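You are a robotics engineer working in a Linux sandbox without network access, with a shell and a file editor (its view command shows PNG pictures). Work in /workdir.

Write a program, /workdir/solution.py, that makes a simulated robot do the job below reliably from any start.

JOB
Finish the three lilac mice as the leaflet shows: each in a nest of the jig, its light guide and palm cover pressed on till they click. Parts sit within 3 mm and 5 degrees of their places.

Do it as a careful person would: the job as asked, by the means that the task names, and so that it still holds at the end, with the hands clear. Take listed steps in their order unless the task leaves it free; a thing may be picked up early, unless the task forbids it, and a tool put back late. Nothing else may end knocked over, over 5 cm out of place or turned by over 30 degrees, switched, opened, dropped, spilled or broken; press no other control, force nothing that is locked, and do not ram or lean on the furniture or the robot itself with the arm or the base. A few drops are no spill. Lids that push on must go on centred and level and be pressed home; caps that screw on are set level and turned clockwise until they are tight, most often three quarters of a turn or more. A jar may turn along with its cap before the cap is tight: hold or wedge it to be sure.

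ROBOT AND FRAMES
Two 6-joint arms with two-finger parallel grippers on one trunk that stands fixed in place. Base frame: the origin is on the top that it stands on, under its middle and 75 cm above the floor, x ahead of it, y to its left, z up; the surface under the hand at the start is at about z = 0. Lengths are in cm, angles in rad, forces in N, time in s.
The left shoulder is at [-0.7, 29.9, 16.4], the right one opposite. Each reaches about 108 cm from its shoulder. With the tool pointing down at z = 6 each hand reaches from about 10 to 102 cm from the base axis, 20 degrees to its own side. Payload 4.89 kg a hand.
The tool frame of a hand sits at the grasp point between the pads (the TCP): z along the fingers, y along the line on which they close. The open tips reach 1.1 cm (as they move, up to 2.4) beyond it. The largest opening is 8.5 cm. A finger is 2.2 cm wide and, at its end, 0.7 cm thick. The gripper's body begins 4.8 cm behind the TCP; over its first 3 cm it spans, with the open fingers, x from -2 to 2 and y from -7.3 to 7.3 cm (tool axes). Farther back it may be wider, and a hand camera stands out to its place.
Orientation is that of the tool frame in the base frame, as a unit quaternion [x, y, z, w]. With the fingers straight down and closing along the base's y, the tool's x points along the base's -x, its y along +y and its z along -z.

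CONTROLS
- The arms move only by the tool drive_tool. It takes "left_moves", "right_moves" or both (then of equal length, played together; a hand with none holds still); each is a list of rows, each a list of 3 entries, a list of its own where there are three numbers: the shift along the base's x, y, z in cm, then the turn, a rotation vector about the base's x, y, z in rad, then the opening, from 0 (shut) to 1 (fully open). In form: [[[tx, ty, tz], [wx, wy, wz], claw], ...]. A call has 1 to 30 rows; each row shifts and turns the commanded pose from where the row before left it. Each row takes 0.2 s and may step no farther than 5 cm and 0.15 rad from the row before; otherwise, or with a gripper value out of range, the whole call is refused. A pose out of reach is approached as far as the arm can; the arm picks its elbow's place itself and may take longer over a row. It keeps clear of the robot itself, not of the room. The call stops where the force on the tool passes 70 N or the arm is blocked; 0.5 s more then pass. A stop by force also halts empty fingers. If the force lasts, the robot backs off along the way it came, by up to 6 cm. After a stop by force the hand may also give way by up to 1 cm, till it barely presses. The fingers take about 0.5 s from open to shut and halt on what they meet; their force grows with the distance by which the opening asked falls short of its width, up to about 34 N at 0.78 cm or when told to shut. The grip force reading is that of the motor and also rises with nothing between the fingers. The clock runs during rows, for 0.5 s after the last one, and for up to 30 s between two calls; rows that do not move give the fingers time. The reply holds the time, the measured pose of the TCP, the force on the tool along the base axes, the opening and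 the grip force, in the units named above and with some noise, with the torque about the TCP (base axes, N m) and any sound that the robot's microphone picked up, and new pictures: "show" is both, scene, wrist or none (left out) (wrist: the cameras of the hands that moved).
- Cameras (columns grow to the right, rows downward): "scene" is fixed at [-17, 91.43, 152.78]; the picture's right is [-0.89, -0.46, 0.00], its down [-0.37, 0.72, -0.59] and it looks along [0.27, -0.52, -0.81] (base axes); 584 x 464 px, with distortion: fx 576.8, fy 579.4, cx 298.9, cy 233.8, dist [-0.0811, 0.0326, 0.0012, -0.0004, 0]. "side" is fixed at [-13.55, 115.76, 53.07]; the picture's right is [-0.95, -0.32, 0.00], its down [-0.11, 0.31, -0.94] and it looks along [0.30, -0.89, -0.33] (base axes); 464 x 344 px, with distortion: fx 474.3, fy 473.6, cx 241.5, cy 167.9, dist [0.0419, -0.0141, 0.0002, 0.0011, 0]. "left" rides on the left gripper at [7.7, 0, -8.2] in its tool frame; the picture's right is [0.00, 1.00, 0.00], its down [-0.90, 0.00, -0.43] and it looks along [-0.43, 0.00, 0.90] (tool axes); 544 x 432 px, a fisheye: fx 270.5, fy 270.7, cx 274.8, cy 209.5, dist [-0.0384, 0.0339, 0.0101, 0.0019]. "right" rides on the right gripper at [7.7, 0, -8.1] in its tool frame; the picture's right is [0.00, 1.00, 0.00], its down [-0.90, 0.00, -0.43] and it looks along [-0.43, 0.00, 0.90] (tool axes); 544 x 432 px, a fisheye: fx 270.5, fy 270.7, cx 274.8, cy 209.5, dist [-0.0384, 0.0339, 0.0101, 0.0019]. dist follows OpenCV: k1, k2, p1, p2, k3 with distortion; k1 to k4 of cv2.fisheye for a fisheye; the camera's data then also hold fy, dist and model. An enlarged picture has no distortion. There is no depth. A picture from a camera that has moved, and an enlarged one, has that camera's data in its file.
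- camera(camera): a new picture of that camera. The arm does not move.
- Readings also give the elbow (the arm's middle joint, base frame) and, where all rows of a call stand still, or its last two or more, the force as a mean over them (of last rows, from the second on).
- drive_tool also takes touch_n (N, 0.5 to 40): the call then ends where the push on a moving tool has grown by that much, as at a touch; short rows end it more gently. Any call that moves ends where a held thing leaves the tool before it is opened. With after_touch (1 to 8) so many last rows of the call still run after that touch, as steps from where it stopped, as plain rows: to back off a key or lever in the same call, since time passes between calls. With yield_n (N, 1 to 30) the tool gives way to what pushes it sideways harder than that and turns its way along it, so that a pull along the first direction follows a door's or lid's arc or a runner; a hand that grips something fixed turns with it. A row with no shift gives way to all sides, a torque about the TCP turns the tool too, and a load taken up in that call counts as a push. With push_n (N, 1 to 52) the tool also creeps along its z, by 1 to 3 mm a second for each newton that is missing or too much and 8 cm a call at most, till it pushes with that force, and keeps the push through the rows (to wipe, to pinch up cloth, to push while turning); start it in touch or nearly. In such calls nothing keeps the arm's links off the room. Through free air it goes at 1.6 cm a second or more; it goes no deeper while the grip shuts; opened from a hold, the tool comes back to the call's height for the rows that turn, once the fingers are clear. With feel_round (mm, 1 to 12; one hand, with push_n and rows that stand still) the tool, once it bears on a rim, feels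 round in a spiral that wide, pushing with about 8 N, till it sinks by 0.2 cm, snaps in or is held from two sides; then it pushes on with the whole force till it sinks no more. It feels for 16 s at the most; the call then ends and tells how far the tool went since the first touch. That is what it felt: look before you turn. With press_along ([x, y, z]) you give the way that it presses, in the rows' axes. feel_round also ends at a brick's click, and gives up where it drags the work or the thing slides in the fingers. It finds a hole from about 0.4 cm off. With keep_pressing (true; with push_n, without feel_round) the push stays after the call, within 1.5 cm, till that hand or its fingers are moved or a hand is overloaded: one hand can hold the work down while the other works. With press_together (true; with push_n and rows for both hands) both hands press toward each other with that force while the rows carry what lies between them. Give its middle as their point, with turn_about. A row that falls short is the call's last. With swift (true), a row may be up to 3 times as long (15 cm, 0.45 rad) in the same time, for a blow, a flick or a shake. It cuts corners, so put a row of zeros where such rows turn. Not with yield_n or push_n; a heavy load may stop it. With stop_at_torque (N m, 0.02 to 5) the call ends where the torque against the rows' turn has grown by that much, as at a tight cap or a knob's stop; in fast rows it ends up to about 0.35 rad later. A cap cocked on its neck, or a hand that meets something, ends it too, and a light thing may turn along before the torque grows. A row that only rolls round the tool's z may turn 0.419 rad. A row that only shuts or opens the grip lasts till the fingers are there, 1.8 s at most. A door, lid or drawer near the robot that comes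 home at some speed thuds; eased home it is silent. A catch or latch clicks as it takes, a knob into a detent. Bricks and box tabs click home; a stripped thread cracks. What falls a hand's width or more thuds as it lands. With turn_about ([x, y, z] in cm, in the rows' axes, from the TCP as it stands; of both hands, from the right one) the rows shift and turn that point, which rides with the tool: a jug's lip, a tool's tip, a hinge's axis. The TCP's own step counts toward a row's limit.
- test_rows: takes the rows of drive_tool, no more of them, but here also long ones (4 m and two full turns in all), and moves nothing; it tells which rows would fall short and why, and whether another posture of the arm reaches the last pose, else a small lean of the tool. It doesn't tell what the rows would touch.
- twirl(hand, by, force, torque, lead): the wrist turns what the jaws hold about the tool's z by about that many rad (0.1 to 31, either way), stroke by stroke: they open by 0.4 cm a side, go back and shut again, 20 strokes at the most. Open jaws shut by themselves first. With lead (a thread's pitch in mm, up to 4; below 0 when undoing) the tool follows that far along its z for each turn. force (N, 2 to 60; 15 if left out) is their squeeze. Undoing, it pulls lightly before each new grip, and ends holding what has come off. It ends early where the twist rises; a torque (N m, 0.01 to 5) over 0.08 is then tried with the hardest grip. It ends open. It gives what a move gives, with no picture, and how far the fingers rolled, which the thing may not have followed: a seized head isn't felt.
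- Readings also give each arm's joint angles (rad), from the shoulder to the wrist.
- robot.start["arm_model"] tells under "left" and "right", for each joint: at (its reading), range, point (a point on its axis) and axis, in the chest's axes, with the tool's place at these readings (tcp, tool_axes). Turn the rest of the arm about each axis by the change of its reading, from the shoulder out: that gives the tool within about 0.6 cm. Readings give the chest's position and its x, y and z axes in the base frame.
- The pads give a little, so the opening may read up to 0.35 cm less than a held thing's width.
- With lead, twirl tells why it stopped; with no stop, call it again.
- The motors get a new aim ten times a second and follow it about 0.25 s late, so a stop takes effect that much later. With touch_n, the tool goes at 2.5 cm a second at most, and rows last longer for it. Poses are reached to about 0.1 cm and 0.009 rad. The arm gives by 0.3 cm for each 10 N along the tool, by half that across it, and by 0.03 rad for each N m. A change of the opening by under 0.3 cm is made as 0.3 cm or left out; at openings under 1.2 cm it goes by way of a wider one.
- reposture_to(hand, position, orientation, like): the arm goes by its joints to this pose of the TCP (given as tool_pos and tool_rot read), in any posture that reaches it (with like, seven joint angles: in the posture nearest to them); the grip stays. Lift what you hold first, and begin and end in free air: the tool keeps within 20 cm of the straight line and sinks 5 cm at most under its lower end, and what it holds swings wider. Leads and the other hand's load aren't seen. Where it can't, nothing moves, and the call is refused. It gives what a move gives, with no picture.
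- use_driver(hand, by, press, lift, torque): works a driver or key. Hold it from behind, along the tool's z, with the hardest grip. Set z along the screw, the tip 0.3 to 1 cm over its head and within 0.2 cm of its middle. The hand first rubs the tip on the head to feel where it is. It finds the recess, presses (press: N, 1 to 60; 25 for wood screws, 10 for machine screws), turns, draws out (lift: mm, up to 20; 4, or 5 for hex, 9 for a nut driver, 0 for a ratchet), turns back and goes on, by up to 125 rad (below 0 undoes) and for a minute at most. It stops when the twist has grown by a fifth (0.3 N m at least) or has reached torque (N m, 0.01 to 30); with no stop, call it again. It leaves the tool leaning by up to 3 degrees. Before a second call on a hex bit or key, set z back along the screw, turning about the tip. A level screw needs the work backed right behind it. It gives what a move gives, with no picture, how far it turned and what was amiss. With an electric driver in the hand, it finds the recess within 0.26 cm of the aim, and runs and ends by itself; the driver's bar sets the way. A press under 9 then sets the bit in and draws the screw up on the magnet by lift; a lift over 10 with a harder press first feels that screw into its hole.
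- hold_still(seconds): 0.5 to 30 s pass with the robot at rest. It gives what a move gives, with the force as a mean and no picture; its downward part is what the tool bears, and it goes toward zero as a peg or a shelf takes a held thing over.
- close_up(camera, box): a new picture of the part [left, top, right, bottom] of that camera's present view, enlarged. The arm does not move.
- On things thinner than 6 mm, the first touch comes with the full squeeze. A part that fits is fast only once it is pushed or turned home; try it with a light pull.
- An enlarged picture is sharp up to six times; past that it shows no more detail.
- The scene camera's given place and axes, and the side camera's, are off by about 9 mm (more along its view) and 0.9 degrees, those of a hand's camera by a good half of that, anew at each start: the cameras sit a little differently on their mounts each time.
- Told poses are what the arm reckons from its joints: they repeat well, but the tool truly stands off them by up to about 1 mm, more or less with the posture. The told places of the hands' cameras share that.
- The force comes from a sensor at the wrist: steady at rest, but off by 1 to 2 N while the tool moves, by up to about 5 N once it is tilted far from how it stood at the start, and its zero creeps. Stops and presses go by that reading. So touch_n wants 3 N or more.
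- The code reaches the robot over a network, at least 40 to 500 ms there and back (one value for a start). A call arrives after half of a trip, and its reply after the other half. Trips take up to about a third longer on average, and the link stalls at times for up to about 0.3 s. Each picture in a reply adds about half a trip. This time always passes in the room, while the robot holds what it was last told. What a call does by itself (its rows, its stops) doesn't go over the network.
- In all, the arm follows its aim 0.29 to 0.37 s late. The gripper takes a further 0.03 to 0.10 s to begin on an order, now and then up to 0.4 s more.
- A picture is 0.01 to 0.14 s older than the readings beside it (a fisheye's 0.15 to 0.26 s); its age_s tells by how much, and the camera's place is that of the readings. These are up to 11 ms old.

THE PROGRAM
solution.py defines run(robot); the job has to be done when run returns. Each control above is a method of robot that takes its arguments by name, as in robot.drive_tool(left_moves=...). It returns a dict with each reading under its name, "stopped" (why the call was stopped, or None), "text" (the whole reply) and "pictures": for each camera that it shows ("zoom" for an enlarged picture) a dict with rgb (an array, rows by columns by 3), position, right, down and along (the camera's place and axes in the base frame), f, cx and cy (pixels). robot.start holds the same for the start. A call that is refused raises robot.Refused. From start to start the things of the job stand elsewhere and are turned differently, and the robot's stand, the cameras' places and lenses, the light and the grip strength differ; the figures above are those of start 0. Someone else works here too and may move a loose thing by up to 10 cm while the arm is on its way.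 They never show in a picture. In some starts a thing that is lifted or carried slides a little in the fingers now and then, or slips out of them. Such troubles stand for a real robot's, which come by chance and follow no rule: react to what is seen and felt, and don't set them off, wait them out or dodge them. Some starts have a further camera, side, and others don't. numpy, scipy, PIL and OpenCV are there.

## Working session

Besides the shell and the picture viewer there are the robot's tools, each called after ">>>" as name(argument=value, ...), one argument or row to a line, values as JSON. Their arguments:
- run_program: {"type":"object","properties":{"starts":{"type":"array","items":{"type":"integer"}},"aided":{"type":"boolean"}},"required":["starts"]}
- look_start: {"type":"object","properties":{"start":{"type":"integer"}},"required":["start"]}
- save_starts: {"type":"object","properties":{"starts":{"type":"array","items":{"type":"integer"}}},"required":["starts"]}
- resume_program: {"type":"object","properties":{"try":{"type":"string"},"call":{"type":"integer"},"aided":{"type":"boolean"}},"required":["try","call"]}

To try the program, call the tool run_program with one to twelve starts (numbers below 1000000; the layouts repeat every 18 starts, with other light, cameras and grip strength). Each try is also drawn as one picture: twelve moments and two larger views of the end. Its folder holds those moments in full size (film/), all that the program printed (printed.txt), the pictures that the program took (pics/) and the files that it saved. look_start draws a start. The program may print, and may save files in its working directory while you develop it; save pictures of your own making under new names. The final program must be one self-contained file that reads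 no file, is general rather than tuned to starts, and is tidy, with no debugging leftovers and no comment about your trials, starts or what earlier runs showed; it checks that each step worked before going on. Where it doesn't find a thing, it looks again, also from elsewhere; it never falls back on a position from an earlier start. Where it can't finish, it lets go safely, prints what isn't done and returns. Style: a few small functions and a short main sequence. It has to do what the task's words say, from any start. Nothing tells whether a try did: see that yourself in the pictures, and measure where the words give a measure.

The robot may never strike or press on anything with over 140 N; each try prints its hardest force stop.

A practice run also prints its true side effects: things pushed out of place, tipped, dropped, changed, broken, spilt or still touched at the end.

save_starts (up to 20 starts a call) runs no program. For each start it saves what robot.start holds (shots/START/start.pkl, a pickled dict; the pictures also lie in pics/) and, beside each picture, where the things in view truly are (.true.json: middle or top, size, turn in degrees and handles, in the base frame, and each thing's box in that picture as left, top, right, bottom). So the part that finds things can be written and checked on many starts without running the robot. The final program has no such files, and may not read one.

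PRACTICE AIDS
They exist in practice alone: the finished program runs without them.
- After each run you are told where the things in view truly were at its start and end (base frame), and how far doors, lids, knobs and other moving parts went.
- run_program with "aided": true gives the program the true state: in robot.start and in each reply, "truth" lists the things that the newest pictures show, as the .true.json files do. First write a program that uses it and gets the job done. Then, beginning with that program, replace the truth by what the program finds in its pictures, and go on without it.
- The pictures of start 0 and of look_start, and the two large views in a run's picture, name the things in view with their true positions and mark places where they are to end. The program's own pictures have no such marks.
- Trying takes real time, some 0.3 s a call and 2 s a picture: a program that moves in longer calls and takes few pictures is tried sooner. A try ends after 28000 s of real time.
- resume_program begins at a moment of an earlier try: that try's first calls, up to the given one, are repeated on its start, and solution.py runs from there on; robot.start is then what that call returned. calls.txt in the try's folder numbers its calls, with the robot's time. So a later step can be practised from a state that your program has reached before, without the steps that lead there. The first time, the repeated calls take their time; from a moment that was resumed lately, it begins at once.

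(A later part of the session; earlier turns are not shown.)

```bash
cd /workdir && cat steps.py
```

```text
# ---------------------------------------------------------------- finding things

SURVEY_YS, ATTEMPTS = range(-36, 63, 14), 16
MARK_VIEWS = [(0, 16, 0, 25), (0, 16, 0, -10), (-10, 5, 0, 0), (10, 5, 0, 0), (0, 5, 90, 0), (0, 5, -90, 0)]
PLATE_COLOUR = np.array([133, 140, 146])


def measure(arm, kind, guess, limits=None):
    """The pose of a thing near a guess, from a close-up."""
    slack, least_match = limits or kind.lying
    best = best_fit([arm.look(guess[:3, 3], kind.radius)], kind.edges, guess, slack)
    if best.match < least_match:
        raise Trouble(f"the {kind.name} is not where it was expected")
    return best.pose


def fit_anyhow(views, kind, spot, *guesses):
    """The best fit of a thing on a spot of the bench, in any of the ways in which it may lie."""
    guesses += tuple(spot @ kind.rest @ nudge for nudge in (frame(), *kind.nudges))
    fits = [fit(views, kind.edges, guess, kind.lying[0]) for guess in guesses]
    return best_fit(views, kind.edges, max(fits, key=lambda result: result.match).pose, kind.lying[0])


def recognise(arm, kinds, spot):
    """What the thing on a spot of the bench may be; the first kind is the likeliest."""
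    view = arm.look((spot @ kinds[0].rest)[:3, 3], kinds[0].radius)
    fits = [(kind, fit_anyhow([view], kind, spot)) for kind in kinds]
    return [SimpleNamespace(kind=kind, pose=best.pose, match=best.match + 0.06 * (kind is kinds[0]))
            for kind, best in fits if best.match >= kind.lying[1] and best.pose[2, 3] > -2]


def inspect(bench, kind, guess):
    """The pose of a dropped thing, as seen from three sides: a mouse may hide part of it."""
    outlooks, views = [frame(*guess[:2, 3], 15, yaw) for yaw in (-70, 0, 70)], []
    arm = bench.arm_for(*outlooks)
    if not arm.reaches(*outlooks):
        return guess
    for outlook in outlooks:
        arm.move(outlook)
        views.append(arm.look(guess[:3, 3], kind.radius))
    best = best_fit(views, kind.edges, guess, kind.lying[0])
    if best.match < 0.7:
        spot = frame(*guess[:2, 3], 0, np.degrees(np.arctan2(-guess[0, 1], guess[1, 1])))
        best = fit_anyhow(views, kind, spot, best.pose)
    if best.match < 0.45:
        raise Trouble(f"the {kind.name} is not where it was expected")
    return best.pose


def seated(arm, kind, seat):
    pose = measure(arm, kind, seat)
    if not near(pose, seat, *kind.play):
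        raise Trouble(f"the {kind.name} lies askew")
    return pose


def survey(arm, kinds, centre, fitted):
    """What shows round a point from the arm's present place, the nearest first, leaving out what is already fitted."""
    view = arm.look(np.array([min(centre[0] + 8, LANE_X), arm.pose[1, 3], 0]), 22) if GUIDE in kinds else arm.look()
    for kind, seat in fitted:
        view.blank_out(place(seat, kind.blot))
    spots = [spot for kind in kinds if kind.yaws for spot in search(view, kind, centre, 60)]
    for spot in sorted(spots, key=lambda spot: norm(spot[:2, 3] - centre))[:8]:
        finds = [find for find in recognise(arm, kinds, spot)
                 if all(view.gap(find.pose, seat) > 1 for _, seat in fitted)]
        yield from sorted(finds, key=lambda find: -find.match)


def locate(arm, kinds, centre, fitted=()):
    """The kind and pose of a loose thing near a point, looking from one place after another till it is plain to see."""
    arm.grip(8.5)
    doubtful = []
    for y in sorted(SURVEY_YS, key=lambda y: abs(y - centre[1])):
        outlook = frame(LANE_X, y, HIGH_Z, 0, 12)
        if (not doubtful or abs(y - centre[1]) < 25) and arm.reaches(outlook):
            arm.move(outlook)
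            for find in survey(arm, kinds, centre, fitted):
                if find.match > 0.8:
                    return find.kind, find.pose
                doubtful.append(find)
    if not doubtful:
        raise Trouble(f"no {kinds[0].name} was found")
    find = max(doubtful, key=lambda find: find.match)
    return find.kind, find.pose


def calibrate(arm, jig):
    """Fit the camera's mount and colours, and the jig's pose as this arm reckons it, to pictures of the empty jig."""
    views, state, jig = [], (), frame(*jig[:2, 3], 0, numbers(jig)[3]) @ JIG.rest
    for y, height, yaw, pitch in MARK_VIEWS:
        mark = jig @ frame(-2.8, y)
        outlook = mark @ frame(0, 0, 0, yaw, pitch) @ frame(z=height)
        if arm.reaches(outlook):
            arm.move(outlook)
            views.append(arm.look(mark[:3, 3], 13 if height > 10 else 3))
            result = fit(views, jig_edges, jig, [1, 1, .15, 3, .2, .2] + [.6] * 6, state, reach=1.2)
            state = result.state
    if len(views) < 4 or result.match < 0.3:
        raise Trouble("the jig's marks could not be measured")
    arm.jig, arm.mount = result.pose, arm.mount @ result.shift
    plate = place(arm.jig, patch(range(-6, 7, 2), range(-12, 13, 2), 0))[None]
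    colours = np.hstack([sample(view.rgb, view.project(plate, result.shift)) for view in views[:2]])
    arm.balance = arm.balance * PLATE_COLOUR / np.nanmedian(colours, axis=(0, 1))


class Bench:
    """The two arms, of which one works while the other is parked."""

    def __init__(self, robot):
        self.arm, self.spare = Arm(robot, "right"), Arm(robot, "left")
        self.vacated, self.mice, self.tried, self.done = {}, {}, [], []

    def swap(self):
        self.arm.park()
        self.arm, self.spare = self.spare, self.arm
        self.arm.unpark()

    def arm_for(self, *goals):
        if not self.arm.reaches(*goals):
            self.swap()
        return self.arm

    def set_up(self):
        self.arm.rise(HIGH_Z)
        self.spare.park()
        _, jig = locate(self.arm, [JIG], np.array([LANE_X, 6]))
        calibrate(self.arm, jig)
        self.swap()
        calibrate(self.arm, self.spare.jig)

    def clear_up(self):
        if not self.spare.parked:
            let_go(self.spare)
            self.spare.park()
        let_go(self.arm)

    def tries(self, hand, distance, angle):
        return sum(near(hand, other, distance, angle) for other in self.tried)

    def on_jig(self, pose):
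        return (inv(self.arm.jig) @ pose)[:2, 3]

    def seat(self, kind, y):
        return self.arm.jig @ frame(.65, y) @ kind.seat

    def locate(self, kinds, centre):
        fitted = [(kind, self.seat(kind, y)) for kind, y in self.done if (kind is GUIDE) == (GUIDE in kinds)]
        return locate(self.arm, kinds, centre, fitted + [(LEAFLET, self.arm.jig @ frame(30))] * (MOUSE not in kinds))

    def check_mouse(self, y):
        self.mice[y] = inv(self.arm.jig) @ seated(self.arm, MOUSE, self.seat(MOUSE, y))

    def mouse(self, y):
        """The pose of the mouse in a nest; as it was last seen, if a part hides it now."""
        with suppress(Trouble):
            self.check_mouse(y)
        return self.arm.jig @ self.mice[y]


# ---------------------------------------------------------------- picking up and setting down

def choose_grip(bench, tiers, pose, goals):
    """The first grip with which the working arm, or else the other, reaches both a thing and one of its goals."""
    for tier in tiers:
        for swap in (False, True):
            if swap:
                bench.swap()
            for grip in tier:
                for goal in sorted(goals, key=lambda goal: (goal @ grip)[0, 2]):
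                    if bench.arm.reaches(pose @ grip @ frame(z=7), pose @ grip, goal @ grip):
                        return grip, goal
    raise OutOfReach("no grip is within reach")


def ranked(bench, tiers, pose):
    """The grips that come from above: first those not yet tried, and those with the camera away from the leaflet."""
    def drawbacks(grip):
        return bench.tries(pose @ grip, 0.6, 8), place(pose @ grip, [-8, 0, 0])[0] > pose[0, 3] + 3

    return [sorted((grip for grip in tier if (pose @ grip)[2, 2] > 0.7), key=drawbacks) for tier in tiers]


def feel_height(arm, guide, grip):
    """Correct a guide's height by touching its top, of which the fingers may take only 4 mm."""
    contact = guide @ grip @ frame(z=.43)
    arm.grip(0)
    arm.move(contact @ frame(z=1))
    if not arm.touches(contact @ frame(z=-.6), 3, 0.1):
        raise Trouble("the light guide is not where it was expected")
    guide = guide @ frame(z=(inv(contact) @ arm.pose)[2, 3])
    arm.move(arm.pose @ frame(z=1))
    arm.grip(GUIDE.open)
    return guide


def close_on(arm, kind, put_back_at):
    arm.grip(kind.shut)
    if not arm.holds(kind):
        raise Trouble(f"the {kind.name} was not gripped")
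    arm.put_back_at, arm.clicked = put_back_at, False


def pick_up(bench, kind, pose, grip):
    """Look at a thing from close by, grip it and lift it; returns its pose in the hand."""
    arm = bench.arm
    bench.tried.append(pose @ grip)
    arm.grip(kind.open)
    arm.move(pose @ grip @ frame(z=7))
    pose = measure(arm, kind, pose)
    if kind is GUIDE:
        pose = feel_height(arm, pose, grip)
    else:
        arm.move(pose @ grip @ frame(z=4))
    blocked = arm.touches(pose @ grip, 6)
    if not near(arm.pose @ inv(grip), measure(arm, kind, pose), 0.7):
        raise Trouble(f"the {kind.name} is not between the fingers")
    if not blocked:
        arm.settle(pose @ grip)
    close_on(arm, kind, arm.pose)
    arm.rise(CARRY_Z)
    return inv(grip)


def check_hold(arm, kind, held):
    """The pose of a thing in the hand, which changes when it slides."""
    if not arm.holds(kind):
        raise Trouble(f"the {kind.name} has slipped out")
    return inv(arm.pose) @ measure(arm, kind, arm.pose @ held, kind.in_hand)


def hover(arm, kind, held, goal):
    """Bring a held thing to just over its goal; returns its pose in the hand."""
    arm.move(frame(z=5.5) @ goal @ inv(held))
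    for height in kind.hovers:
        arm.touches(frame(z=height) @ goal @ inv(held), 8, 0.5)
        held = check_hold(arm, kind, held)
    return held


def release(arm, opening):
    arm.grip(opening)
    arm.put_back_at = None
    arm.move(arm.pose @ frame(z=5))


def set_down(arm, kind, held, goal):
    arm.settle(frame(z=1.2) @ goal @ inv(held))
    arm.touches(frame(z=-.3) @ goal @ inv(held), 5)
    release(arm, min(kind.open, 7.8))


def let_go(arm):
    """Put back what the hand still holds, and draw it clear."""
    arm.shift(STILL)
    holding = arm.squeeze > 1.5 and arm.width > 0.15
    if holding and arm.put_back_at is not None:
        with suppress(Trouble):
            arm.rise(CARRY_Z)
            arm.move(frame(z=CARRY_Z - arm.put_back_at[2, 3]) @ arm.put_back_at)
            arm.touches(arm.put_back_at, 4)
    with suppress(Trouble):
        release(arm, arm.width + 1.0 * holding)
    with suppress(Trouble):
        arm.rise(CARRY_Z)


def shift(bench, kind, tiers, pose, spots):
    """Move a thing to one of some spots; returns that spot."""
    grip, spot = choose_grip(bench, tiers, pose, spots)
    held = pick_up(bench, kind, pose, grip)
    set_down(bench.arm, kind, hover(bench.arm, kind, held, spot), spot)
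    return spot


def fetch(bench, kind, pose, goal):
    """Pick a thing up. One that lies too awkwardly to go straight to its goal is first shifted to a vacated place."""
    spot = bench.vacated.setdefault(kind.name, pose)
    try:
        grip, _ = choose_grip(bench, ranked(bench, kind.grips, pose), pose, [goal])
    except OutOfReach:
        pose = shift(bench, kind, ranked(bench, kind.steep, pose), pose, [spot, turned(spot, 180)])
        grip, _ = choose_grip(bench, ranked(bench, kind.grips, pose), pose, [goal])
    return pick_up(bench, kind, pose, grip)


# ---------------------------------------------------------------- rescuing what has slipped out

def lift_out(arm, gap):
    """Take a cover from a gap between the mice, whichever way up it is."""
    arm.grip(8.5)
    arm.move(gap @ frame(0, 0, 10, 90))
    arm.touches(gap @ frame(0, 0, 3.3, 90), 4)
    for opening in np.arange(6.6, 2, -.4):
        arm.grip(opening)
        if arm.squeeze > 4:
            break
    arm.put_back_at = CLEARING @ frame(z=2.4)
    raise Trouble("the palm cover has to be set down first")


def brush_off(bench):
    """Draw the fingertips just over the back of each mouse, to push off a cover that has landed on one."""
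    arm = bench.arm_for(*[bench.arm.jig @ frame(x, y, 5) for x, y in [(-9.5, -10), (-9.5, 10), (10, 10), (10, -10)]])
    arm.grip(3.3)
    for y in NEST_YS:
        track = [arm.jig @ frame(x, y, z + 2.3) for x, z in MOUSE_BACK]
        arm.move(frame(z=5) @ track[0])
        arm.drive(arm.rows([arm.unwound(pose) for pose in track], 0.5), touch_n=6)
        arm.rise(CARRY_Z + 1)


def find_dropped(bench, kind, mishap):
    """What lies near the place of a mishap. Unless a cover shows there clear of the mice, they are brushed first."""
    if kind is COVER:
        with suppress(Trouble):
            found, pose = bench.locate([kind] + kind.dropped, mishap)
            if norm(pose[:2, 3] - mishap) < 18 and any(np.abs(bench.on_jig(pose)) > (5.5, 15)):
                return found, pose
        brush_off(bench)
    return bench.locate([kind] + kind.dropped, mishap)


def turn_over(bench, kind, pose):
    """Tip a thing back onto its foot, to the left of the jig. While other mice lie there, a mouse is only put aside."""
    spot, upright = frame(40, bench.arm.jig[1, 3] + 38, 0, 45), np.degrees(np.arctan2(pose[2, 0], pose[2, 2]))
    rest, grip, landings = max(kind.ways, key=lambda way: way[0][2, :3] @ pose[2, :3])
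    if len(bench.done) < 2 and MOUSE.name in bench.vacated:
        spot, landings = bench.vacated[MOUSE.name], []
    if not near(pose, spot @ rest, 2.5, 20):
        grips = [waist_grips(kind, np.add(upright, tilts)) for tilts in ([0], [20, -20, 35, -35])]
        pose = shift(bench, kind, ranked(bench, grips, pose), pose, [spot @ rest])
    bench.vacated.pop(MOUSE.name, None)
    if landings:
        if bench.arm.side != "left":
            bench.swap()
        shift(bench, kind, [[grip]], pose, [spot @ landing for landing in landings])
        bench.arm.rise(HIGH_Z)
    return spot[:2, 3]


def floor_under(arm, foot, opening):
    """How low the fingertips of a vertical hand can get at a place."""
    along, across, height = place(inv(foot) @ arm.jig, FIXTURES).T
    return np.max((height - 2.2 * (np.abs(across) - opening / 2 - .7).clip(0))[np.abs(along) < 1.3], initial=0)


def plan_pinch(arm, guide, spot):
    """How a vertical hand pinches a fallen guide at a spot, and how much room its fingers have there."""
    x, y, _, yaw = numbers(guide @ spot)[:4]
    along, across, height = place(inv(frame(x, y, 0, yaw)) @ guide, GUIDE_BODY).T
    between = (np.abs(along) < 1.3) & (np.abs(across) < 1.5)
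    low, high, level = across[between].min(), across[between].max(), height[between].mean()
    foot, opening = frame(x, y, 0, yaw) @ frame(y=(low + high) / 2), max(1.3, high - low + .6)
    floor = floor_under(arm, foot, opening)
    hemmed_in = level < min(floor + .05, 2.5)
    room = min(level - floor_under(arm, foot, .2), 0) - .4 if hemmed_in else min(level + .2 - floor, .5)
    return SimpleNamespace(foot=foot, level=level, opening=opening, room=room, hemmed_in=hemmed_in,
                           hand=foot @ frame(z=max(floor, level - .4) + 2.3),
                           at_shoulder=any(spot is shoulder for shoulder in FALLEN.shoulders))


def choose_pinch(bench, guide):
    """The spot of a fallen guide that has the most room round it; a shoulder if that will do."""
    def merit(pinch):
        at_leaflet = place(inv(bench.arm.jig) @ pinch.hand, [(-10, 0, 0), (0, 7, 0), (0, -7, 0)])[:, 0].max() > 14
        tries = bench.tries(pinch.hand, 1, 180)
        return pinch.room + .2 * pinch.at_shoulder - .1 * pinch.opening - .2 * tries - at_leaflet

    pinches = [plan_pinch(bench.arm, guide, spot) for spot in FALLEN.shoulders + FALLEN.spots]
    pinches.sort(key=merit, reverse=True)
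    hand, _ = choose_grip(bench, [[pinch.hand for pinch in pinches[:6]]], frame(), [frame()])
    return next(pinch for pinch in pinches if pinch.hand is hand)


def slide_out(arm, pinch):
    """Lay the shut fingertips on a fallen guide and slide it away from what hems it in."""
    fixtures = place(arm.jig, FIXTURES)
    offsets = (pinch.foot[:3, 3] - fixtures[fixtures[:, 2] > pinch.level])[:, :2]
    away = (offsets / (1 + norm(offsets, axis=1, keepdims=True) ** 4)).sum(0)
    arm.grip(0)
    arm.move(pinch.foot @ frame(z=pinch.level + 3.6))
    arm.touches(pinch.foot @ frame(z=pinch.level + 2.2), 3, 0.1)
    arm.drive([[STILL, STILL, 0]] * 5 + [[[*0.2 * away / norm(away), 0], STILL, 0]] * 12, push_n=7, yield_n=12)


def pinch_up(bench, guide):
    """Lift a fallen guide by its edges; returns its pose in the hand."""
    guide = guide if guide[2, 0] > 0 else guide @ frame(yaw=180)
    pinch, arm = choose_pinch(bench, guide), bench.arm
    arm.grip(pinch.opening)
    arm.move(frame(z=5) @ pinch.hand)
    bench.tried.append(pinch.hand)
    if pinch.hemmed_in:
        slide_out(arm, pinch)
        raise Trouble("the light guide had to be slid out first")
    arm.settle(frame(z=1.5) @ pinch.hand)
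    arm.touches(frame(z=-.2) @ pinch.hand, 4, 0.15)
    if arm.pose[2, 3] > pinch.hand[2, 3] + .3:
        raise Trouble("the fingers find no room beside the light guide")
    held = inv(arm.pose) @ guide
    close_on(arm, FALLEN, CLEARING @ frame(z=2.2))
    if arm.touches(frame(z=2) @ arm.pose, 10):
        arm.put_back_at = None
        raise Trouble("the light guide is caught")
    arm.rise(CARRY_Z)
    if not pinch.at_shoulder or held[2, 0] < 0.95:
        raise Trouble("the light guide has to be set down first")
    return check_hold(arm, FALLEN, held)


def hand_over(bench, held):
    """Pass a guide that is held by its shoulder to the other hand, which takes it by its faces."""
    giver, taker = bench.arm, bench.spare
    giver.move(frame(30, 0, 17, 90 * giver.sign, -45) @ inv(held))
    guide = giver.pose @ check_hold(giver, FALLEN, held)
    grip = max(GUIDE.grips[0], key=lambda grip: (guide @ grip)[0, 0])
    taker.unpark()
    taker.move(guide @ grip @ frame(z=7))
    taker.settle(feel_height(taker, guide, grip) @ grip)
    close_on(taker, GUIDE, giver.put_back_at)
    release(giver, FALLEN.open)
    bench.swap()
    return inv(grip)


# ---------------------------------------------------------------- putting together

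def lay_guide(bench, y, held):
    """Bring the guide up against the wall of its groove, and lower it along that till a finger rests on the wall."""
    arm = bench.arm
    for _ in range(5):
        mouse = bench.mouse(y)
        goal, forward = mouse @ frame(z=.8) @ GUIDE.seat @ inv(held), -mouse[:3, 0]
        arm.settle(frame(*-.25 * forward) @ goal)
        free = arm.force
        for _ in range(10):
            arm.shift(0.08 * forward)
            if (free - arm.force) @ forward > 1.3 and (goal - arm.pose)[:3, 3] @ forward < .08:
                break
        rests = arm.touches(frame(z=-1) @ arm.pose, 5)
        if not arm.holds(GUIDE):
            break
        if rests and arm.pose[2, 3] < mouse[2, 3] + 6.4:
            return release(arm, 1.0)
    raise Trouble("the light guide does not go into its groove")


def lay_cover(bench, y, held):
    """Lower the cover just behind the guide."""
    arm, goal = bench.arm, bench.mouse(y) @ frame(.07) @ COVER.seat @ inv(held)
    arm.settle(frame(z=1.2) @ goal)
    arm.touches(frame(z=.1) @ goal, 4, 0.15)
    arm.settle(frame(z=arm.pose[2, 3] - goal[2, 3]) @ goal)
    release(arm, 7.5)


def press_home(arm, kind, mouse):
    """Press on a part with shut fingers, harder and harder, till it clicks."""
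    yaw = 0 if kind is COVER else 90 * np.sign(numbers(inv(mouse) @ arm.pose)[3])
    contact = mouse @ frame(*kind.button, yaw) @ frame(z=2.4)
    arm.grip(0)
    arm.move(frame(z=3) @ contact)
    arm.settle(frame(z=.6) @ contact)
    free = arm.force[2]
    for _ in range(14):
        if arm.clicked or arm.force[2] - free > 48:
            break
        arm.shift([0, 0, -.25])
    arm.shift([0, 0, 4])
    if not arm.clicked:
        raise Trouble(f"the {kind.name} did not click")


def lay(bench, kind, held, y):
    """Put a held mouse into a nest, or a held part onto the mouse in that nest."""
    held = hover(bench.arm, kind, held, bench.seat(kind, y))
    if kind is GUIDE:
        lay_guide(bench, y, held)
    elif kind is COVER:
        lay_cover(bench, y, held)
    else:
        set_down(bench.arm, kind, held, bench.seat(kind, y))


def secure(bench, kind, y):
    if kind is MOUSE:
        return bench.check_mouse(y)
    mouse = bench.mouse(y)
    seated(bench.arm, kind, mouse @ kind.seat)
    press_home(bench.arm, kind, mouse)
    bench.mouse(y)


def find(bench, kind, y, mishap):
    """The next thing of a kind. After a mishap, look for it at its seat and then round the place of the mishap."""
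    arm, seat = bench.arm, bench.seat(kind, y)
    if mishap is None:
        return bench.locate([kind], arm.jig[:2, 3] + kind.supply)
    if norm(mishap - seat[:2, 3]) < 8:
        with suppress(Trouble):
            arm.grip(8.5)
            arm.move(seat @ kind.grips[0][0] @ frame(z=7))
            return kind, measure(arm, kind, seat)
    found, pose = find_dropped(bench, kind, mishap)
    if found is MOUSE and bench.tries(pose @ MOUSE.grips[0][0], 1.5, 180) % 3 == 2:
        return HEMMED_IN, pose
    if found is kind:
        return kind, pose
    along, across = bench.on_jig(pose)
    if found is TIPPED and abs(along) < 7.5 and abs(abs(across) - 5) < 2.5:
        lift_out(bench.arm, bench.arm.jig @ frame(along, 5 * np.sign(across)))
    pose = inspect(bench, found, pose)
    return (kind if pose[2, 2] > 0.95 and pose[2, 3] < 3 else found), pose


def in_groove(bench, guide, y):
    return near(guide, bench.seat(GUIDE, y), 1) and near(guide, bench.mouse(y) @ GUIDE.seat, *GUIDE.play)


def install(bench, kind, y):
    mishap = None
    for _ in range(ATTEMPTS):
        try:
            found, pose = find(bench, kind, y, mishap)
            if found is TIPPED or found is OVERTURNED:
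                found, pose = bench.locate([kind], turn_over(bench, found, pose))
            if found is FALLEN:
                lay(bench, kind, hand_over(bench, pinch_up(bench, pose)), y)
            elif not (kind is GUIDE and in_groove(bench, pose, y)):
                lay(bench, found, fetch(bench, found, pose, bench.seat(kind, y)), y)
            secure(bench, kind, y)
            return bench.done.append((kind, y))
        except Trouble as trouble:
            print(f"Trying again: {trouble}.")
            bench.clear_up()
            mishap = bench.arm.pose[:2, 3]
    raise Trouble(f"the {kind.name} could not be fitted")


def run(robot):
    bench, to_do = Bench(robot), [(kind, y) for kind in (MOUSE, GUIDE, COVER) for y in NEST_YS]
    try:
        bench.set_up()
        while to_do:
            install(bench, *to_do[0])
            to_do.pop(0)
    except (Trouble, robot.Refused) as trouble:
        print(f"Stopped: {trouble}. Not done:", ", ".join(f"{kind.name} {NEST_YS.index(y) + 1}" for kind, y in to_do))
    with suppress(Trouble, robot.Refused):
        bench.clear_up()
        bench.arm.rise(HIGH_Z)
```

```bash
cd /workdir && cat core.py
```

```text
"""Put three mice into the jig, then press a light guide and a palm cover onto each.

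Lengths are in cm and angles in degrees. A pose is a 4x4 matrix in the base frame.
A mouse's frame lies on its foot, with x towards its rear; its parts' frames are parallel to it.
A hand's frame lies at the TCP, with z away from the fingertips and the camera on the -x side.
"""
from contextlib import suppress
from types import SimpleNamespace

import cv2
import numpy as np
from numpy.linalg import inv, norm
from scipy.ndimage import gaussian_filter1d
from scipy.spatial.transform import Rotation


# ---------------------------------------------------------------- poses

def rigid(position, rotation):
    pose = np.eye(4)
    pose[:3, :3], pose[:3, 3] = rotation.as_matrix(), position
    return pose


def frame(x=0, y=0, z=0, yaw=0, pitch=0, roll=0):
    return rigid([x, y, z], Rotation.from_euler("ZYX", [yaw, pitch, roll], degrees=True))


def numbers(pose):
    return np.r_[pose[:3, 3], Rotation.from_matrix(pose[:3, :3]).as_euler("ZYX", degrees=True)]


def place(pose, points):
    return np.asarray(points, float) @ pose[:3, :3].T + pose[:3, 3]


def turned(pose, yaw):
    """A pose turned on the spot, about the vertical."""
    return rigid(pose[:3, 3], Rotation.from_matrix((frame(yaw=yaw) @ pose)[:3, :3]))


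def near(pose, other, distance, angle=180):
    gap = inv(other) @ pose
    return norm(gap[:3, 3]) < distance and np.degrees(Rotation.from_matrix(gap[:3, :3]).magnitude()) <= angle


# ---------------------------------------------------------------- what the things look like

def trace(points, step=0.25):
    """Cut a line into short segments. Seen from above, the stronger side of an edge is on its left."""
    points = np.asarray(points, float)
    cuts = [np.linspace(a, b, 1 + max(1, round(norm((b - a) / step)))) for a, b in zip(points, points[1:])]
    return np.concatenate([np.stack([cut[:-1], cut[1:]], 1) for cut in cuts])


def mirrored(*lines):
    segments = np.concatenate([trace(line) for line in lines])
    return np.concatenate([segments, segments[:, ::-1] * [1, -1, 1]])


def rectangle(x0, x1, y0, y1):
    return trace([(x0, y0, 0), (x1, y0, 0), (x1, y1, 0), (x0, y1, 0), (x0, y0, 0)])


def arch(x, half_width, top, bottom, power=0.8):
    angle = np.linspace(0, np.pi, 25)
    across, up = np.sign(np.cos(angle)) * np.abs(np.cos(angle)) ** power, np.abs(np.sin(angle)) ** power
    return np.c_[np.full(25, x), half_width * across, bottom + (top - bottom) * up]


def outline(view, pose, cloud, step=0.2):
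    """The silhouette of a convex shell, without the chords that span its openings."""
    pixels = np.float32(view.project(place(pose, cloud)))
    corners = cloud[cv2.convexHull(pixels, clockwise=True, returnPoints=False)[:, 0]]
    sides = zip(corners, np.roll(corners, -1, 0))
    return np.concatenate([trace(side, step) for side in sides if norm(side[0] - side[1]) < 1.6])


def patch(xs, ys, z):
    return np.array([(x, y, z) for x in xs for y in ys], float)


def block(x0, x1, y0, y1, z):
    return patch(np.linspace(x0, x1, 2 + int((x1 - x0) / .3)), np.linspace(y0, y1, 2 + int((y1 - y0) / .3)), z)


NEST_YS = (-10, 0, 10)
JIG_MARKS = np.concatenate([rectangle(-4, -1.6, y + .39, y - .39) for y in NEST_YS])
STRIP_XS = [-5.3, -4.5, -3.5, -2.5, -1.5, -0.5, 0.1]
MOUSE_LIGHT = mirrored(
    np.c_[STRIP_XS, [.46, .49, .52, .53, .54, .52, .49], [2.27, 2.54, 2.86, 3.12, 3.37, 3.61, 3.71]],
    np.c_[np.full(6, .27), [.6, 1.25, 2, 2.5, 2.85, 3.05], [3.75, 3.82, 3.74, 3.58, 3.40, 3.20]],
    [(2.645 + .178 * np.cos(a), .946 + .178 * np.sin(a), 3.09) for a in np.linspace(0, 2 * np.pi, 9)])
MOUSE_TINT = mirrored(
    np.c_[STRIP_XS, [1.07, 1.12, 1.16, 1.19, 1.19, 1.17, 1.16], [2.34, 2.61, 2.91, 3.18, 3.43, 3.65, 3.77]],
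    [(-5.385, .35, 2.28), (-5.385, 1.05, 2.28)])
MOUSE_FEET = np.concatenate([rectangle(4.09, 4.92, 1.5, -1.5), rectangle(-5.16, -4.34, 1.9, .48),
                             rectangle(-5.16, -4.34, -.48, -1.9)])
COVER_SHELL = np.concatenate([arch(*section) for section in [
    (-2.46, 3.28, 1.55, -.83), (-1.5, 3.30, 1.53, -.97), (-.5, 3.24, 1.33, -1.13), (.4, 2.94, .93, -1.27),
    (1.2, 2.48, .42, -1.39), (1.8, 1.88, -.15, -1.48), (2.2, 1.28, -.68, -1.54), (2.46, .5, -1.21, -1.55)]])
COVER_RIM = trace(arch(-2.46, 3.13, 1.40, -.83)[5:-5])
COVER_LOGO = mirrored([(-.33, -.29, 1.28), (-.73, -.02, 1.40)])
GUIDE_BAND = np.concatenate([arch(x, 3.25, 1.15, -1.15) for x in (-.2, .2)])
GUIDE_UNDERSIDE = mirrored(arch(0, 2.97, .41, -1.15, 1)[:12])
GUIDE_BODY = np.concatenate([GUIDE_BAND, GUIDE_UNDERSIDE.mean(1), [(0, -.3, -.05), (0, .3, -.05)]])
MOUSE_TOP = np.concatenate([np.minimum(COVER_SHELL + (3.88, 0, 2.43), (9, 9, 1.2))] + [
    arch(x, np.interp(x, [-6.3, -5, 1.3, 1.4, 4.7, 5.5], [1.5, 3.2, 3.3, 2.4, 2, 1]),
         np.interp(x, [-6.3, -5.3, -3.5, 0, 1.3, 1.4, 3.5, 5.5], [1.9, 2.9, 3.7, 4.3, 4.3, 3.1, 3.1, 1.6]), 1.2, .5)
    for x in np.arange(-6.3, 5.5, .3)])
MOUSE_BACK = [(-9, 2.6), (-6, 3), (-.4, 4.1), (4.3, 4.1), (6, 3.4), (7.6, 2), (10, 1.2)]
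NEST_TOP = np.concatenate([MOUSE_TOP + (.65, 0, 0), block(-6.5, -5.5, -1.2, 1.2, .8), block(6.7, 7.7, -1.2, 1.2, .8),
                           block(-4.5, -3.2, -3.9, 3.9, .8), block(3.1, 4.4, -4.1, 4.1, .8)])
FIXTURES = np.concatenate([block(-9.5, 9.5, -16, 16, 0), block(-12.3, 12.3, -39.4, -18.3, -.6)]
                          + [block(x - .6, x + .6, -27.5, -20.1, .7) for x in (-8.2, 0, 8.2)]
                          + [NEST_TOP + (0, y, 0) for y in NEST_YS])


def jig_edges(view, pose):
    return [("light", JIG_MARKS)]


def mouse_edges(view, pose):
    return [("light", MOUSE_LIGHT), ("tint", MOUSE_TINT)]


def sole_edges(view, pose):
    return [("light", MOUSE_FEET)]


def guide_edges(view, pose):
    eye, (starts, ends) = place(inv(pose), view.pose[:3, 3]), GUIDE_UNDERSIDE.swapaxes(0, 1)
    side = 1 if eye[0] > 0 else -1
    rim = np.where(np.cross(ends - starts, eye - starts)[:, 0] > 0, -.2, .2)
    underside = GUIDE_UNDERSIDE[:, ::-side] + rim[:, None, None] * [side, 0, 0]
    return [("pink", outline(view, pose, GUIDE_BAND, (.04, .3, .3)))] + [("pink", underside)] * int(abs(eye[0]) > 0.2)


def shell_edges(view, pose):
    return [("tint", outline(view, pose, COVER_SHELL))]


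def cover_edges(view, pose):
    seen_from_front = place(inv(pose), view.pose[:3, 3])[0] < -4
    return shell_edges(view, pose) + [("light", COVER_LOGO)] + [("tint", COVER_RIM)] * int(seen_from_front)


# ---------------------------------------------------------------- pictures

def project(lens, camera, points):
    x, y, z = np.moveaxis(place(inv(camera), points), -1, 0)
    if lens.get("model") == "fisheye":
        angle = np.arctan2(np.hypot(x, y), z)
        gain = angle * np.polyval([*lens["dist"][::-1], 1], angle ** 2) / (np.hypot(x, y) + 1e-9)
    else:
        gain = 1 / np.maximum(z, 1e-3)
    return np.stack([lens["cx"] + lens["f"] * gain * x, lens["cy"] + lens.get("fy", lens["f"]) * gain * y], -1)


def camera_axes(picture):
    return Rotation.from_matrix(np.transpose([picture[key] for key in ("right", "down", "along")]))


class View:
    def __init__(self, picture, pose, balance):
        self.lens, self.pose = picture, pose
        self.rgb = cv2.GaussianBlur(np.float32(picture["rgb"] * balance), (0, 0), 0.8)
        red, green, blue = cv2.split(self.rgb)
        tint = (red + blue) / 2 - green
        pink = tint - np.clip(1.5 * (blue - red), 0, tint.clip(0))
        self.planes = {"light": (red + green + blue) / 3, "tint": tint, "pink": pink}

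    def project(self, points, shift=np.eye(4)):
        return project(self.lens, self.pose @ shift, points)

    def gap(self, pose, other):
        """How far apart two poses appear, in cm across the line of sight."""
        ray, other_ray = pose[:3, 3] - self.pose[:3, 3], other[:3, 3] - self.pose[:3, 3]
        return norm(np.cross(ray, other_ray)) / norm(ray)

    def blank_out(self, points):
        cv2.fillConvexPoly(self.rgb, cv2.convexHull(np.int32(self.project(points).round())), (0, 255, 0))


def sample(image, pixels):
    return cv2.remap(image, np.float32(pixels), None, cv2.INTER_LINEAR, borderValue=(np.nan,) * 4)


def find_edges(view, shift, plane, segments, reach):
    """For each segment: the pixel of the best edge across it, and its normal in cm a pixel (NaN if there is none)."""
    ends = view.project(segments, shift)
    middle, along = ends.mean(1), ends[:, 1] - ends[:, 0]
    normal = along[:, ::-1] * [1, -1] / (norm(along, axis=1, keepdims=True) + 1e-9)
    scale = view.lens["f"] / norm(segments.mean(1) - view.pose[:3, 3], axis=1)
    half = int(reach * np.median(scale)) + 2
    steps = np.arange(-half - 5, half + 6)
    profile = sample(view.planes[plane], middle[:, None] + steps[:, None] * normal[:, None])
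    slope = np.nan_to_num(gaussian_filter1d(profile, 1.2, order=1))[:, 5:-5]
    peak = 1 + np.argmax(slope[:, 1:-1] * (1 - 0.5 * (steps[6:-6] / half) ** 2), axis=1)
    before, top, after = np.take_along_axis(slope, peak[:, None] + [-1, 0, 1], 1).T
    offset = peak - half + np.clip((after - before) / np.maximum(2 * (2 * top - before - after), 1e-6), -1, 1)
    scale[top < max(1.0, 0.25 * np.median(top))] = np.nan
    return middle + offset[:, None] * normal, normal / scale[:, None]


def fit(views, edges, pose, slack, start=(), reach=0.8):
    """Shift a pose (six slacks), and the camera's mount (six more), till the model's edges lie on the pictured ones."""
    slack, state = (np.r_[values, np.zeros(12 - len(values))] for values in (slack, start))

    def unpack(state):
        return pose @ frame(*(state * slack)[:6]), frame(*(state * slack)[6:])

    def errors(state):
        now, shift = unpack(state)
        return np.concatenate([((view.project(place(now, points), shift) - pixels) * normals).sum(1)
                               for view, points, pixels, normals in matches])

    free = np.flatnonzero(slack)
    for reach in np.geomspace(reach, 0.1, 7):
        now, shift = unpack(state)
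        matches = [(view, segments.mean(1), *find_edges(view, shift, plane, place(now, segments), reach))
                   for view in views for plane, segments in edges(view, now)]
        error = errors(state)
        jacobian = np.nan_to_num([errors(state + 1e-3 * np.eye(12)[i]) - error for i in free]) * 1e3
        error, step = np.nan_to_num(error), np.zeros(len(free))
        for _ in range(4):
            weighted = jacobian / (0.07 ** 2 * (1 + ((error + step @ jacobian) / (0.3 * reach)) ** 2) ** 2)
            step = -np.linalg.solve(weighted @ jacobian.T + np.eye(len(free)), weighted @ error + state[free])
        state[free] += step
    now, shift = unpack(state)
    tolerance = max(0.04, 0.8 * norm(now[:3, 3] - views[0].pose[:3, 3]) / views[0].lens["f"])
    return SimpleNamespace(pose=now, shift=shift, state=state, match=np.mean(np.abs(errors(state)) < tolerance))


def best_fit(views, edges, pose, slack):
    """Fit from scattered starting points, till one of them matches well."""
    best = fit(views, edges, pose, slack)
    for start in np.random.default_rng(0).uniform(-2, 2, (30, 6)):
        if best.match > 0.82:
            break
        other = fit(views, edges, pose, slack, start)
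        if other.match > best.match + 0.05:
            best = other
    return best


CELL = 0.25


def colour_map(view, colour, grid, z):
    """Which cells of the level plane at a height show a colour."""
    red, green, blue = cv2.split(sample(view.rgb, view.project(np.dstack([grid, np.full(grid.shape[:2], z)]))))
    light, tint = (red + green + blue) / 3, (red + blue) / 2 - green
    rosy = (tint > 0.08 * light + 4) & (red > green)
    return {"lilac": rosy & (blue > 1.04 * red),
            "pink": cv2.dilate(np.uint8(rosy & (blue < 1.1 * red)), np.ones((2, 2))) > 0,
            "black": (light < 80) & (green < 1.3 * red + 8),
            "grey": (light > 50) & (np.ptp([red, green, blue], axis=0) < 0.45 * light),
            "spot": cv2.dilate(np.uint8(light / 3 > 15 + cv2.erode(light, np.ones((7, 7)))), np.ones((3, 3))) > 0,
            "mark": light < 0.72 * cv2.morphologyEx(np.nan_to_num(light), cv2.MORPH_CLOSE, np.ones((7, 7)))}[colour]


def search(view, kind, centre, span):
    """The spots of the bench, round a point, at which a kind's coloured patches show."""
    grid = np.stack(np.meshgrid(*[np.arange(c - span, c + span, CELL) for c in centre[:2]], indexing="ij"), -1)
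    maps = [colour_map(view, colour, grid, points[0, 2]) == shows for colour, shows, points in kind.patches]
    cells, found = np.argwhere(maps[0]), []
    for yaw in kind.yaws:
        offsets = [np.int32(np.round(place(frame(yaw=yaw), points)[:, :2] / CELL)) for _, _, points in kind.patches]
        at, score = cells - offsets[0][0], np.ones(len(cells))
        for layer, offset in zip(maps, offsets):
            index = np.clip(at[:, None] + offset, 0, len(grid) - 1)
            share = layer[index[..., 0], index[..., 1]].mean(1)
            at, score = at[share > 0.5], (score * share)[share > 0.5]
        found.append(np.c_[score, grid[0, 0] + at * CELL, np.full(len(at), yaw)][score > kind.score])
    found, poses = np.concatenate(found), []
    while len(found):
        best = found[found[:, 0].argmax()]
        around = norm(found[:, 1:3] - best[1:3], axis=1) < 4
        ties = found[around & (found[:, 0] > 0.97 * best[0]) & (np.abs(found[:, 3] - best[3]) < 25)].mean(0)
        poses.append(frame(*ties[1:3], 0, ties[3]))
        found = found[~around]
    return poses


# ---------------------------------------------------------------- the kinds of things

def grip_at(x, z, tilt, reach, yaw):
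    """The hand's pose that puts the middle of the fingertips at a point of a thing's middle plane."""
    return frame(x, 0, z, 0, tilt) @ frame(0, 0, reach, yaw)


def mouse_grips(yaw, *tilts):
    return [grip_at(max(1.3, 1.8 - 1.7 * lean), 0.95 + 0.45 * abs(lean), tilt, 1.75, yaw)
            for tilt, lean in zip(tilts, np.sin(np.radians(tilts)))]


def leaning(grips, angle):
    """The same grips with the hand leaning to either side, and a little higher."""
    return [frame(z=1.2, roll=roll) @ frame(z=-1) @ grip for grip in grips for roll in (angle, -angle)]


def band_spots(y, z, slope, *twists):
    """Places on both halves of a guide's band, with x along the band."""
    return [frame(0, y * side, z, 0, 90) @ frame(yaw=(90 - slope) * side + twist)
            for side in (1, -1) for twist in twists]


def cover_grips(*tilts):
    return [frame(pitch=9) @ grip_at(-1.2, -1.15 + 1.1 * abs(lean), tilt, 1.85, yaw)
            for tilt, lean in zip(tilts, np.sin(np.radians(tilts))) for yaw in (0, 180)]


def waist_grips(kind, tilts):
    return [grip_at(*kind.waist, tilt, 0, 0) @ frame(roll=roll) @ frame(0, 0, 1.3, yaw)
            for roll in (0, 15, -15) for tilt in tilts for yaw in (0, 180)]


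JIG = SimpleNamespace(
    name="jig", edges=jig_edges, rest=frame(z=1), radius=15, yaws=range(-20, 21, 2), score=0.6, nudges=[],
    patches=[("mark", True, patch([-2.8, -3.6, -2], NEST_YS, 1)), ("grey", True, patch([0, 3, 5], NEST_YS, 1)),
             ("grey", True, patch([-8.5, 8.5], range(-14, 15, 4), 1)),
             ("grey", False, patch([-11, 11], range(-14, 15, 4), 1))],
    lying=([1, 1, 1, 4, 0, 0], 0.4))
MOUSE = SimpleNamespace(
    name="mouse", edges=mouse_edges, rest=frame(), radius=8, yaws=range(0, 360, 8), score=0.4, nudges=[],
    patches=[("lilac", True, patch([-2, -.5, -1.2, -3, -4, -4.8], [-2.1, 2.1], 3)),
             ("black", True, patch([1.2, 2, 3, 4], [-1.8, 0, 1.8], 2.6)),
             ("lilac", False, patch([-4.5, -3.5, -2.5, -1.5, -.5], [-.5, .5], 3.1)),
             ("lilac", False, np.r_[patch([-5, -3, -1], [-4.2, 4.2], 2.3), patch([-7.3], [-2, 0, 2], 2.3)])],
    lying=([.6, .6, .5, 8, 5, 5], 0.58), in_hand=([.6, .3, .6, 3, 12, 5], 0.55), hovers=(5.5, 2.4),
    grips=[mouse_grips(0, 0, 10, -10), mouse_grips(0, 20, -20)],
    steep=[mouse_grips(180, 0, -20, 20, -30, -35) + mouse_grips(0, 30, 40),
           leaning(mouse_grips(0, 0, 20, -20) + mouse_grips(180, 0, -20, 20), 10)],
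    open=8.5, shut=0, width=(6, 6.9), supply=(5, 30), seat=frame(), play=(.4, 4), blot=MOUSE_TOP[MOUSE_TOP[:, 0] < 1])
HEMMED_IN = SimpleNamespace(**dict(
    vars(MOUSE), grips=[[grip_at(3.1, 1.5, 0, 2.1, 0)]], steep=[[grip_at(3.1, 1.5, 0, 2.1, 180)]],
    open=5, width=(4, 5.4)))
OVERTURNED = SimpleNamespace(
    name="overturned mouse", edges=sole_edges, rest=frame(z=3.9, roll=180), radius=8, yaws=range(0, 180, 6), score=0.8,
    nudges=[frame(0, 0, 0, yaw, 0, roll) for yaw in (0, 180) for roll in (-40, 0, 40)],
    patches=[("spot", True, patch([4.6, -4.6], [-.9, .9], 4)),
             ("black", True, patch([-3.4, -1, 0, 1, 3.4], [-1.3, 0, 1.3], 4)),
             ("spot", False, patch([-1, 0, 1], [-1.3, 0, 1.3], 4))],
    lying=([.8, .8, .8, 10, 10, 15], 0.7), hovers=(), open=8.5, shut=0, width=(5, 7.6), waist=(1.8, 1.5),
    ways=[(frame(0, 0, 3.8, 0, -7, 180), grip_at(2, 1.2, 115, 1.75, 180),
           [frame(0, 0, 5.4, yaw, -60) for yaw in (0, 45)])])
GUIDE = SimpleNamespace(
    name="light guide", edges=guide_edges, rest=frame(z=1.6), radius=5, yaws=range(-90, 90, 6), score=0.7, nudges=[],
    patches=[("pink", True, patch([0], [0, -.8, .8, -1.6, 1.6, -2.2, 2.2], 2.3)),
             ("pink", False, np.r_[patch([-1.8, 1.8], [-2, 0, 2], 2.3), patch([0], [-4.2, 4.2], 2.3)]),
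             ("lilac", False, patch([-1, 1], [-2, 0, 2], 2.3))],
    lying=([.5, 1.3, .3, 8, 1, 1], 0.6), in_hand=([.05, .6, .15, 1, 1, 4], 0.42), hovers=(2.4,),
    grips=[[grip_at(0, .72, 0, 2.4, yaw) for yaw in (90, -90)]], steep=[],
    open=1.6, shut=0, width=(.15, .6), supply=(8, -24), seat=frame(1.07, 0, 2.77), play=(.4, 10), button=(1.3, 0, 4.05),
    blot=GUIDE_BAND * (2.5, 1.05, 1.05))
FALLEN = SimpleNamespace(
    name="fallen light guide", edges=guide_edges, rest=frame(z=2.5), radius=5, yaws=range(0, 180, 8), score=0.65,
    nudges=[frame(0, 0, 0, yaw, pitch) @ frame(z=-.75) for yaw in (-30, 0, 30) for pitch in range(0, 360, 45)],
    patches=[("pink", True, patch([0], [0, -.5, .5, -1, 1, -1.5, 1.5, -2, 2], 2.5))],
    lying=([1.5, 1, 1.5, 15, 15, 10], 0.5), in_hand=([.3, .4, .4, 6, 6, 5], 0.55),
    shoulders=band_spots(2.4, .1, 37, 0),
    spots=[spot for at in [(0, .7, 0), (.9, .65, 8), (1.7, .5, 18), (2.4, .1, 37), (2.9, -.5, 58), (3.3, -1.4, 70)]
           for spot in band_spots(*at, -20, 0, 20, 160, 180, 200)],
    open=2.1, shut=0, width=(.15, 1.7))
COVER = SimpleNamespace(
    name="palm cover", edges=cover_edges, rest=frame(z=1.6, pitch=-9), radius=5, yaws=range(0, 360, 15), score=0.7,
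    nudges=[frame(pitch=9) @ frame(yaw=yaw, pitch=-9) for yaw in range(40, 360, 40)],
    patches=[("lilac", True, patch([0, -1.6, -.8, .8, 1.5], [0, -.6, .6], 2.2)),
             ("lilac", True, patch([-1.8, -.8, .2], [-2.4, 2.4], 1.8)),
             ("lilac", False, np.r_[patch([-3.4], [-2, 0, 2], 1.6), patch([-1.5, .5], [-4.1, 4.1], 1.6),
                                    patch([2.6], [-2.7, 2.7], 1.6), patch([3.4], [0], 1.6)])],
    lying=([.6, .6, .5, 10, 5, 5], 0.7), in_hand=([.5, .1, .5, 2, 12, 2], 0.5), hovers=(2.4,),
    grips=[cover_grips(0), cover_grips(10)], steep=[cover_grips(20, -15, 30, -30, 40)],
    open=7.5, shut=5.75, width=(5.6, 6.8), supply=(8, -33), seat=frame(3.88, 0, 2.43), play=(.4, 4),
    button=(3.5, 0, 3.95), blot=COVER_SHELL * 1.05)
TIPPED = SimpleNamespace(
    name="tipped palm cover", edges=shell_edges, rest=frame(z=2), radius=5, yaws=range(0, 180, 15), score=0.8,
    nudges=[frame(0, 0, z, yaw, pitch)
            for yaw in range(0, 360, 45) for z, pitch in [(-.8, 156), (.7, -90), (1, -45), (1, 30)]],
    patches=[("lilac", True, patch([0, -.5, .5], [0, -.8, .8, -1.6, 1.6], 2.5))],
    lying=([.6, .6, .8, 10, 10, 8], 0.5), hovers=(), open=7.5, shut=5.75, width=(5.6, 6.8), waist=(-1.2, -.65),
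    ways=[(COVER.rest, None, []),
          (frame(z=1.2, pitch=156), grip_at(-.5, -.9, -88, 1.85, 0), [frame(0, 0, 2.8, yaw, 41) for yaw in (180, 225)]),
          (frame(z=2.5, pitch=-90), grip_at(-1.2, -.65, 80, 1.3, 0), [frame(0, 0, 2.2, yaw, -38) for yaw in (0, 45)])])
LEAFLET = SimpleNamespace(blot=patch(range(-13, 30, 6), range(-36, 37, 6), 1))
GUIDE.dropped, COVER.dropped, MOUSE.dropped = [FALLEN], [TIPPED], [OVERTURNED]
CLEARING = frame(11, 14, 0, -90)
```

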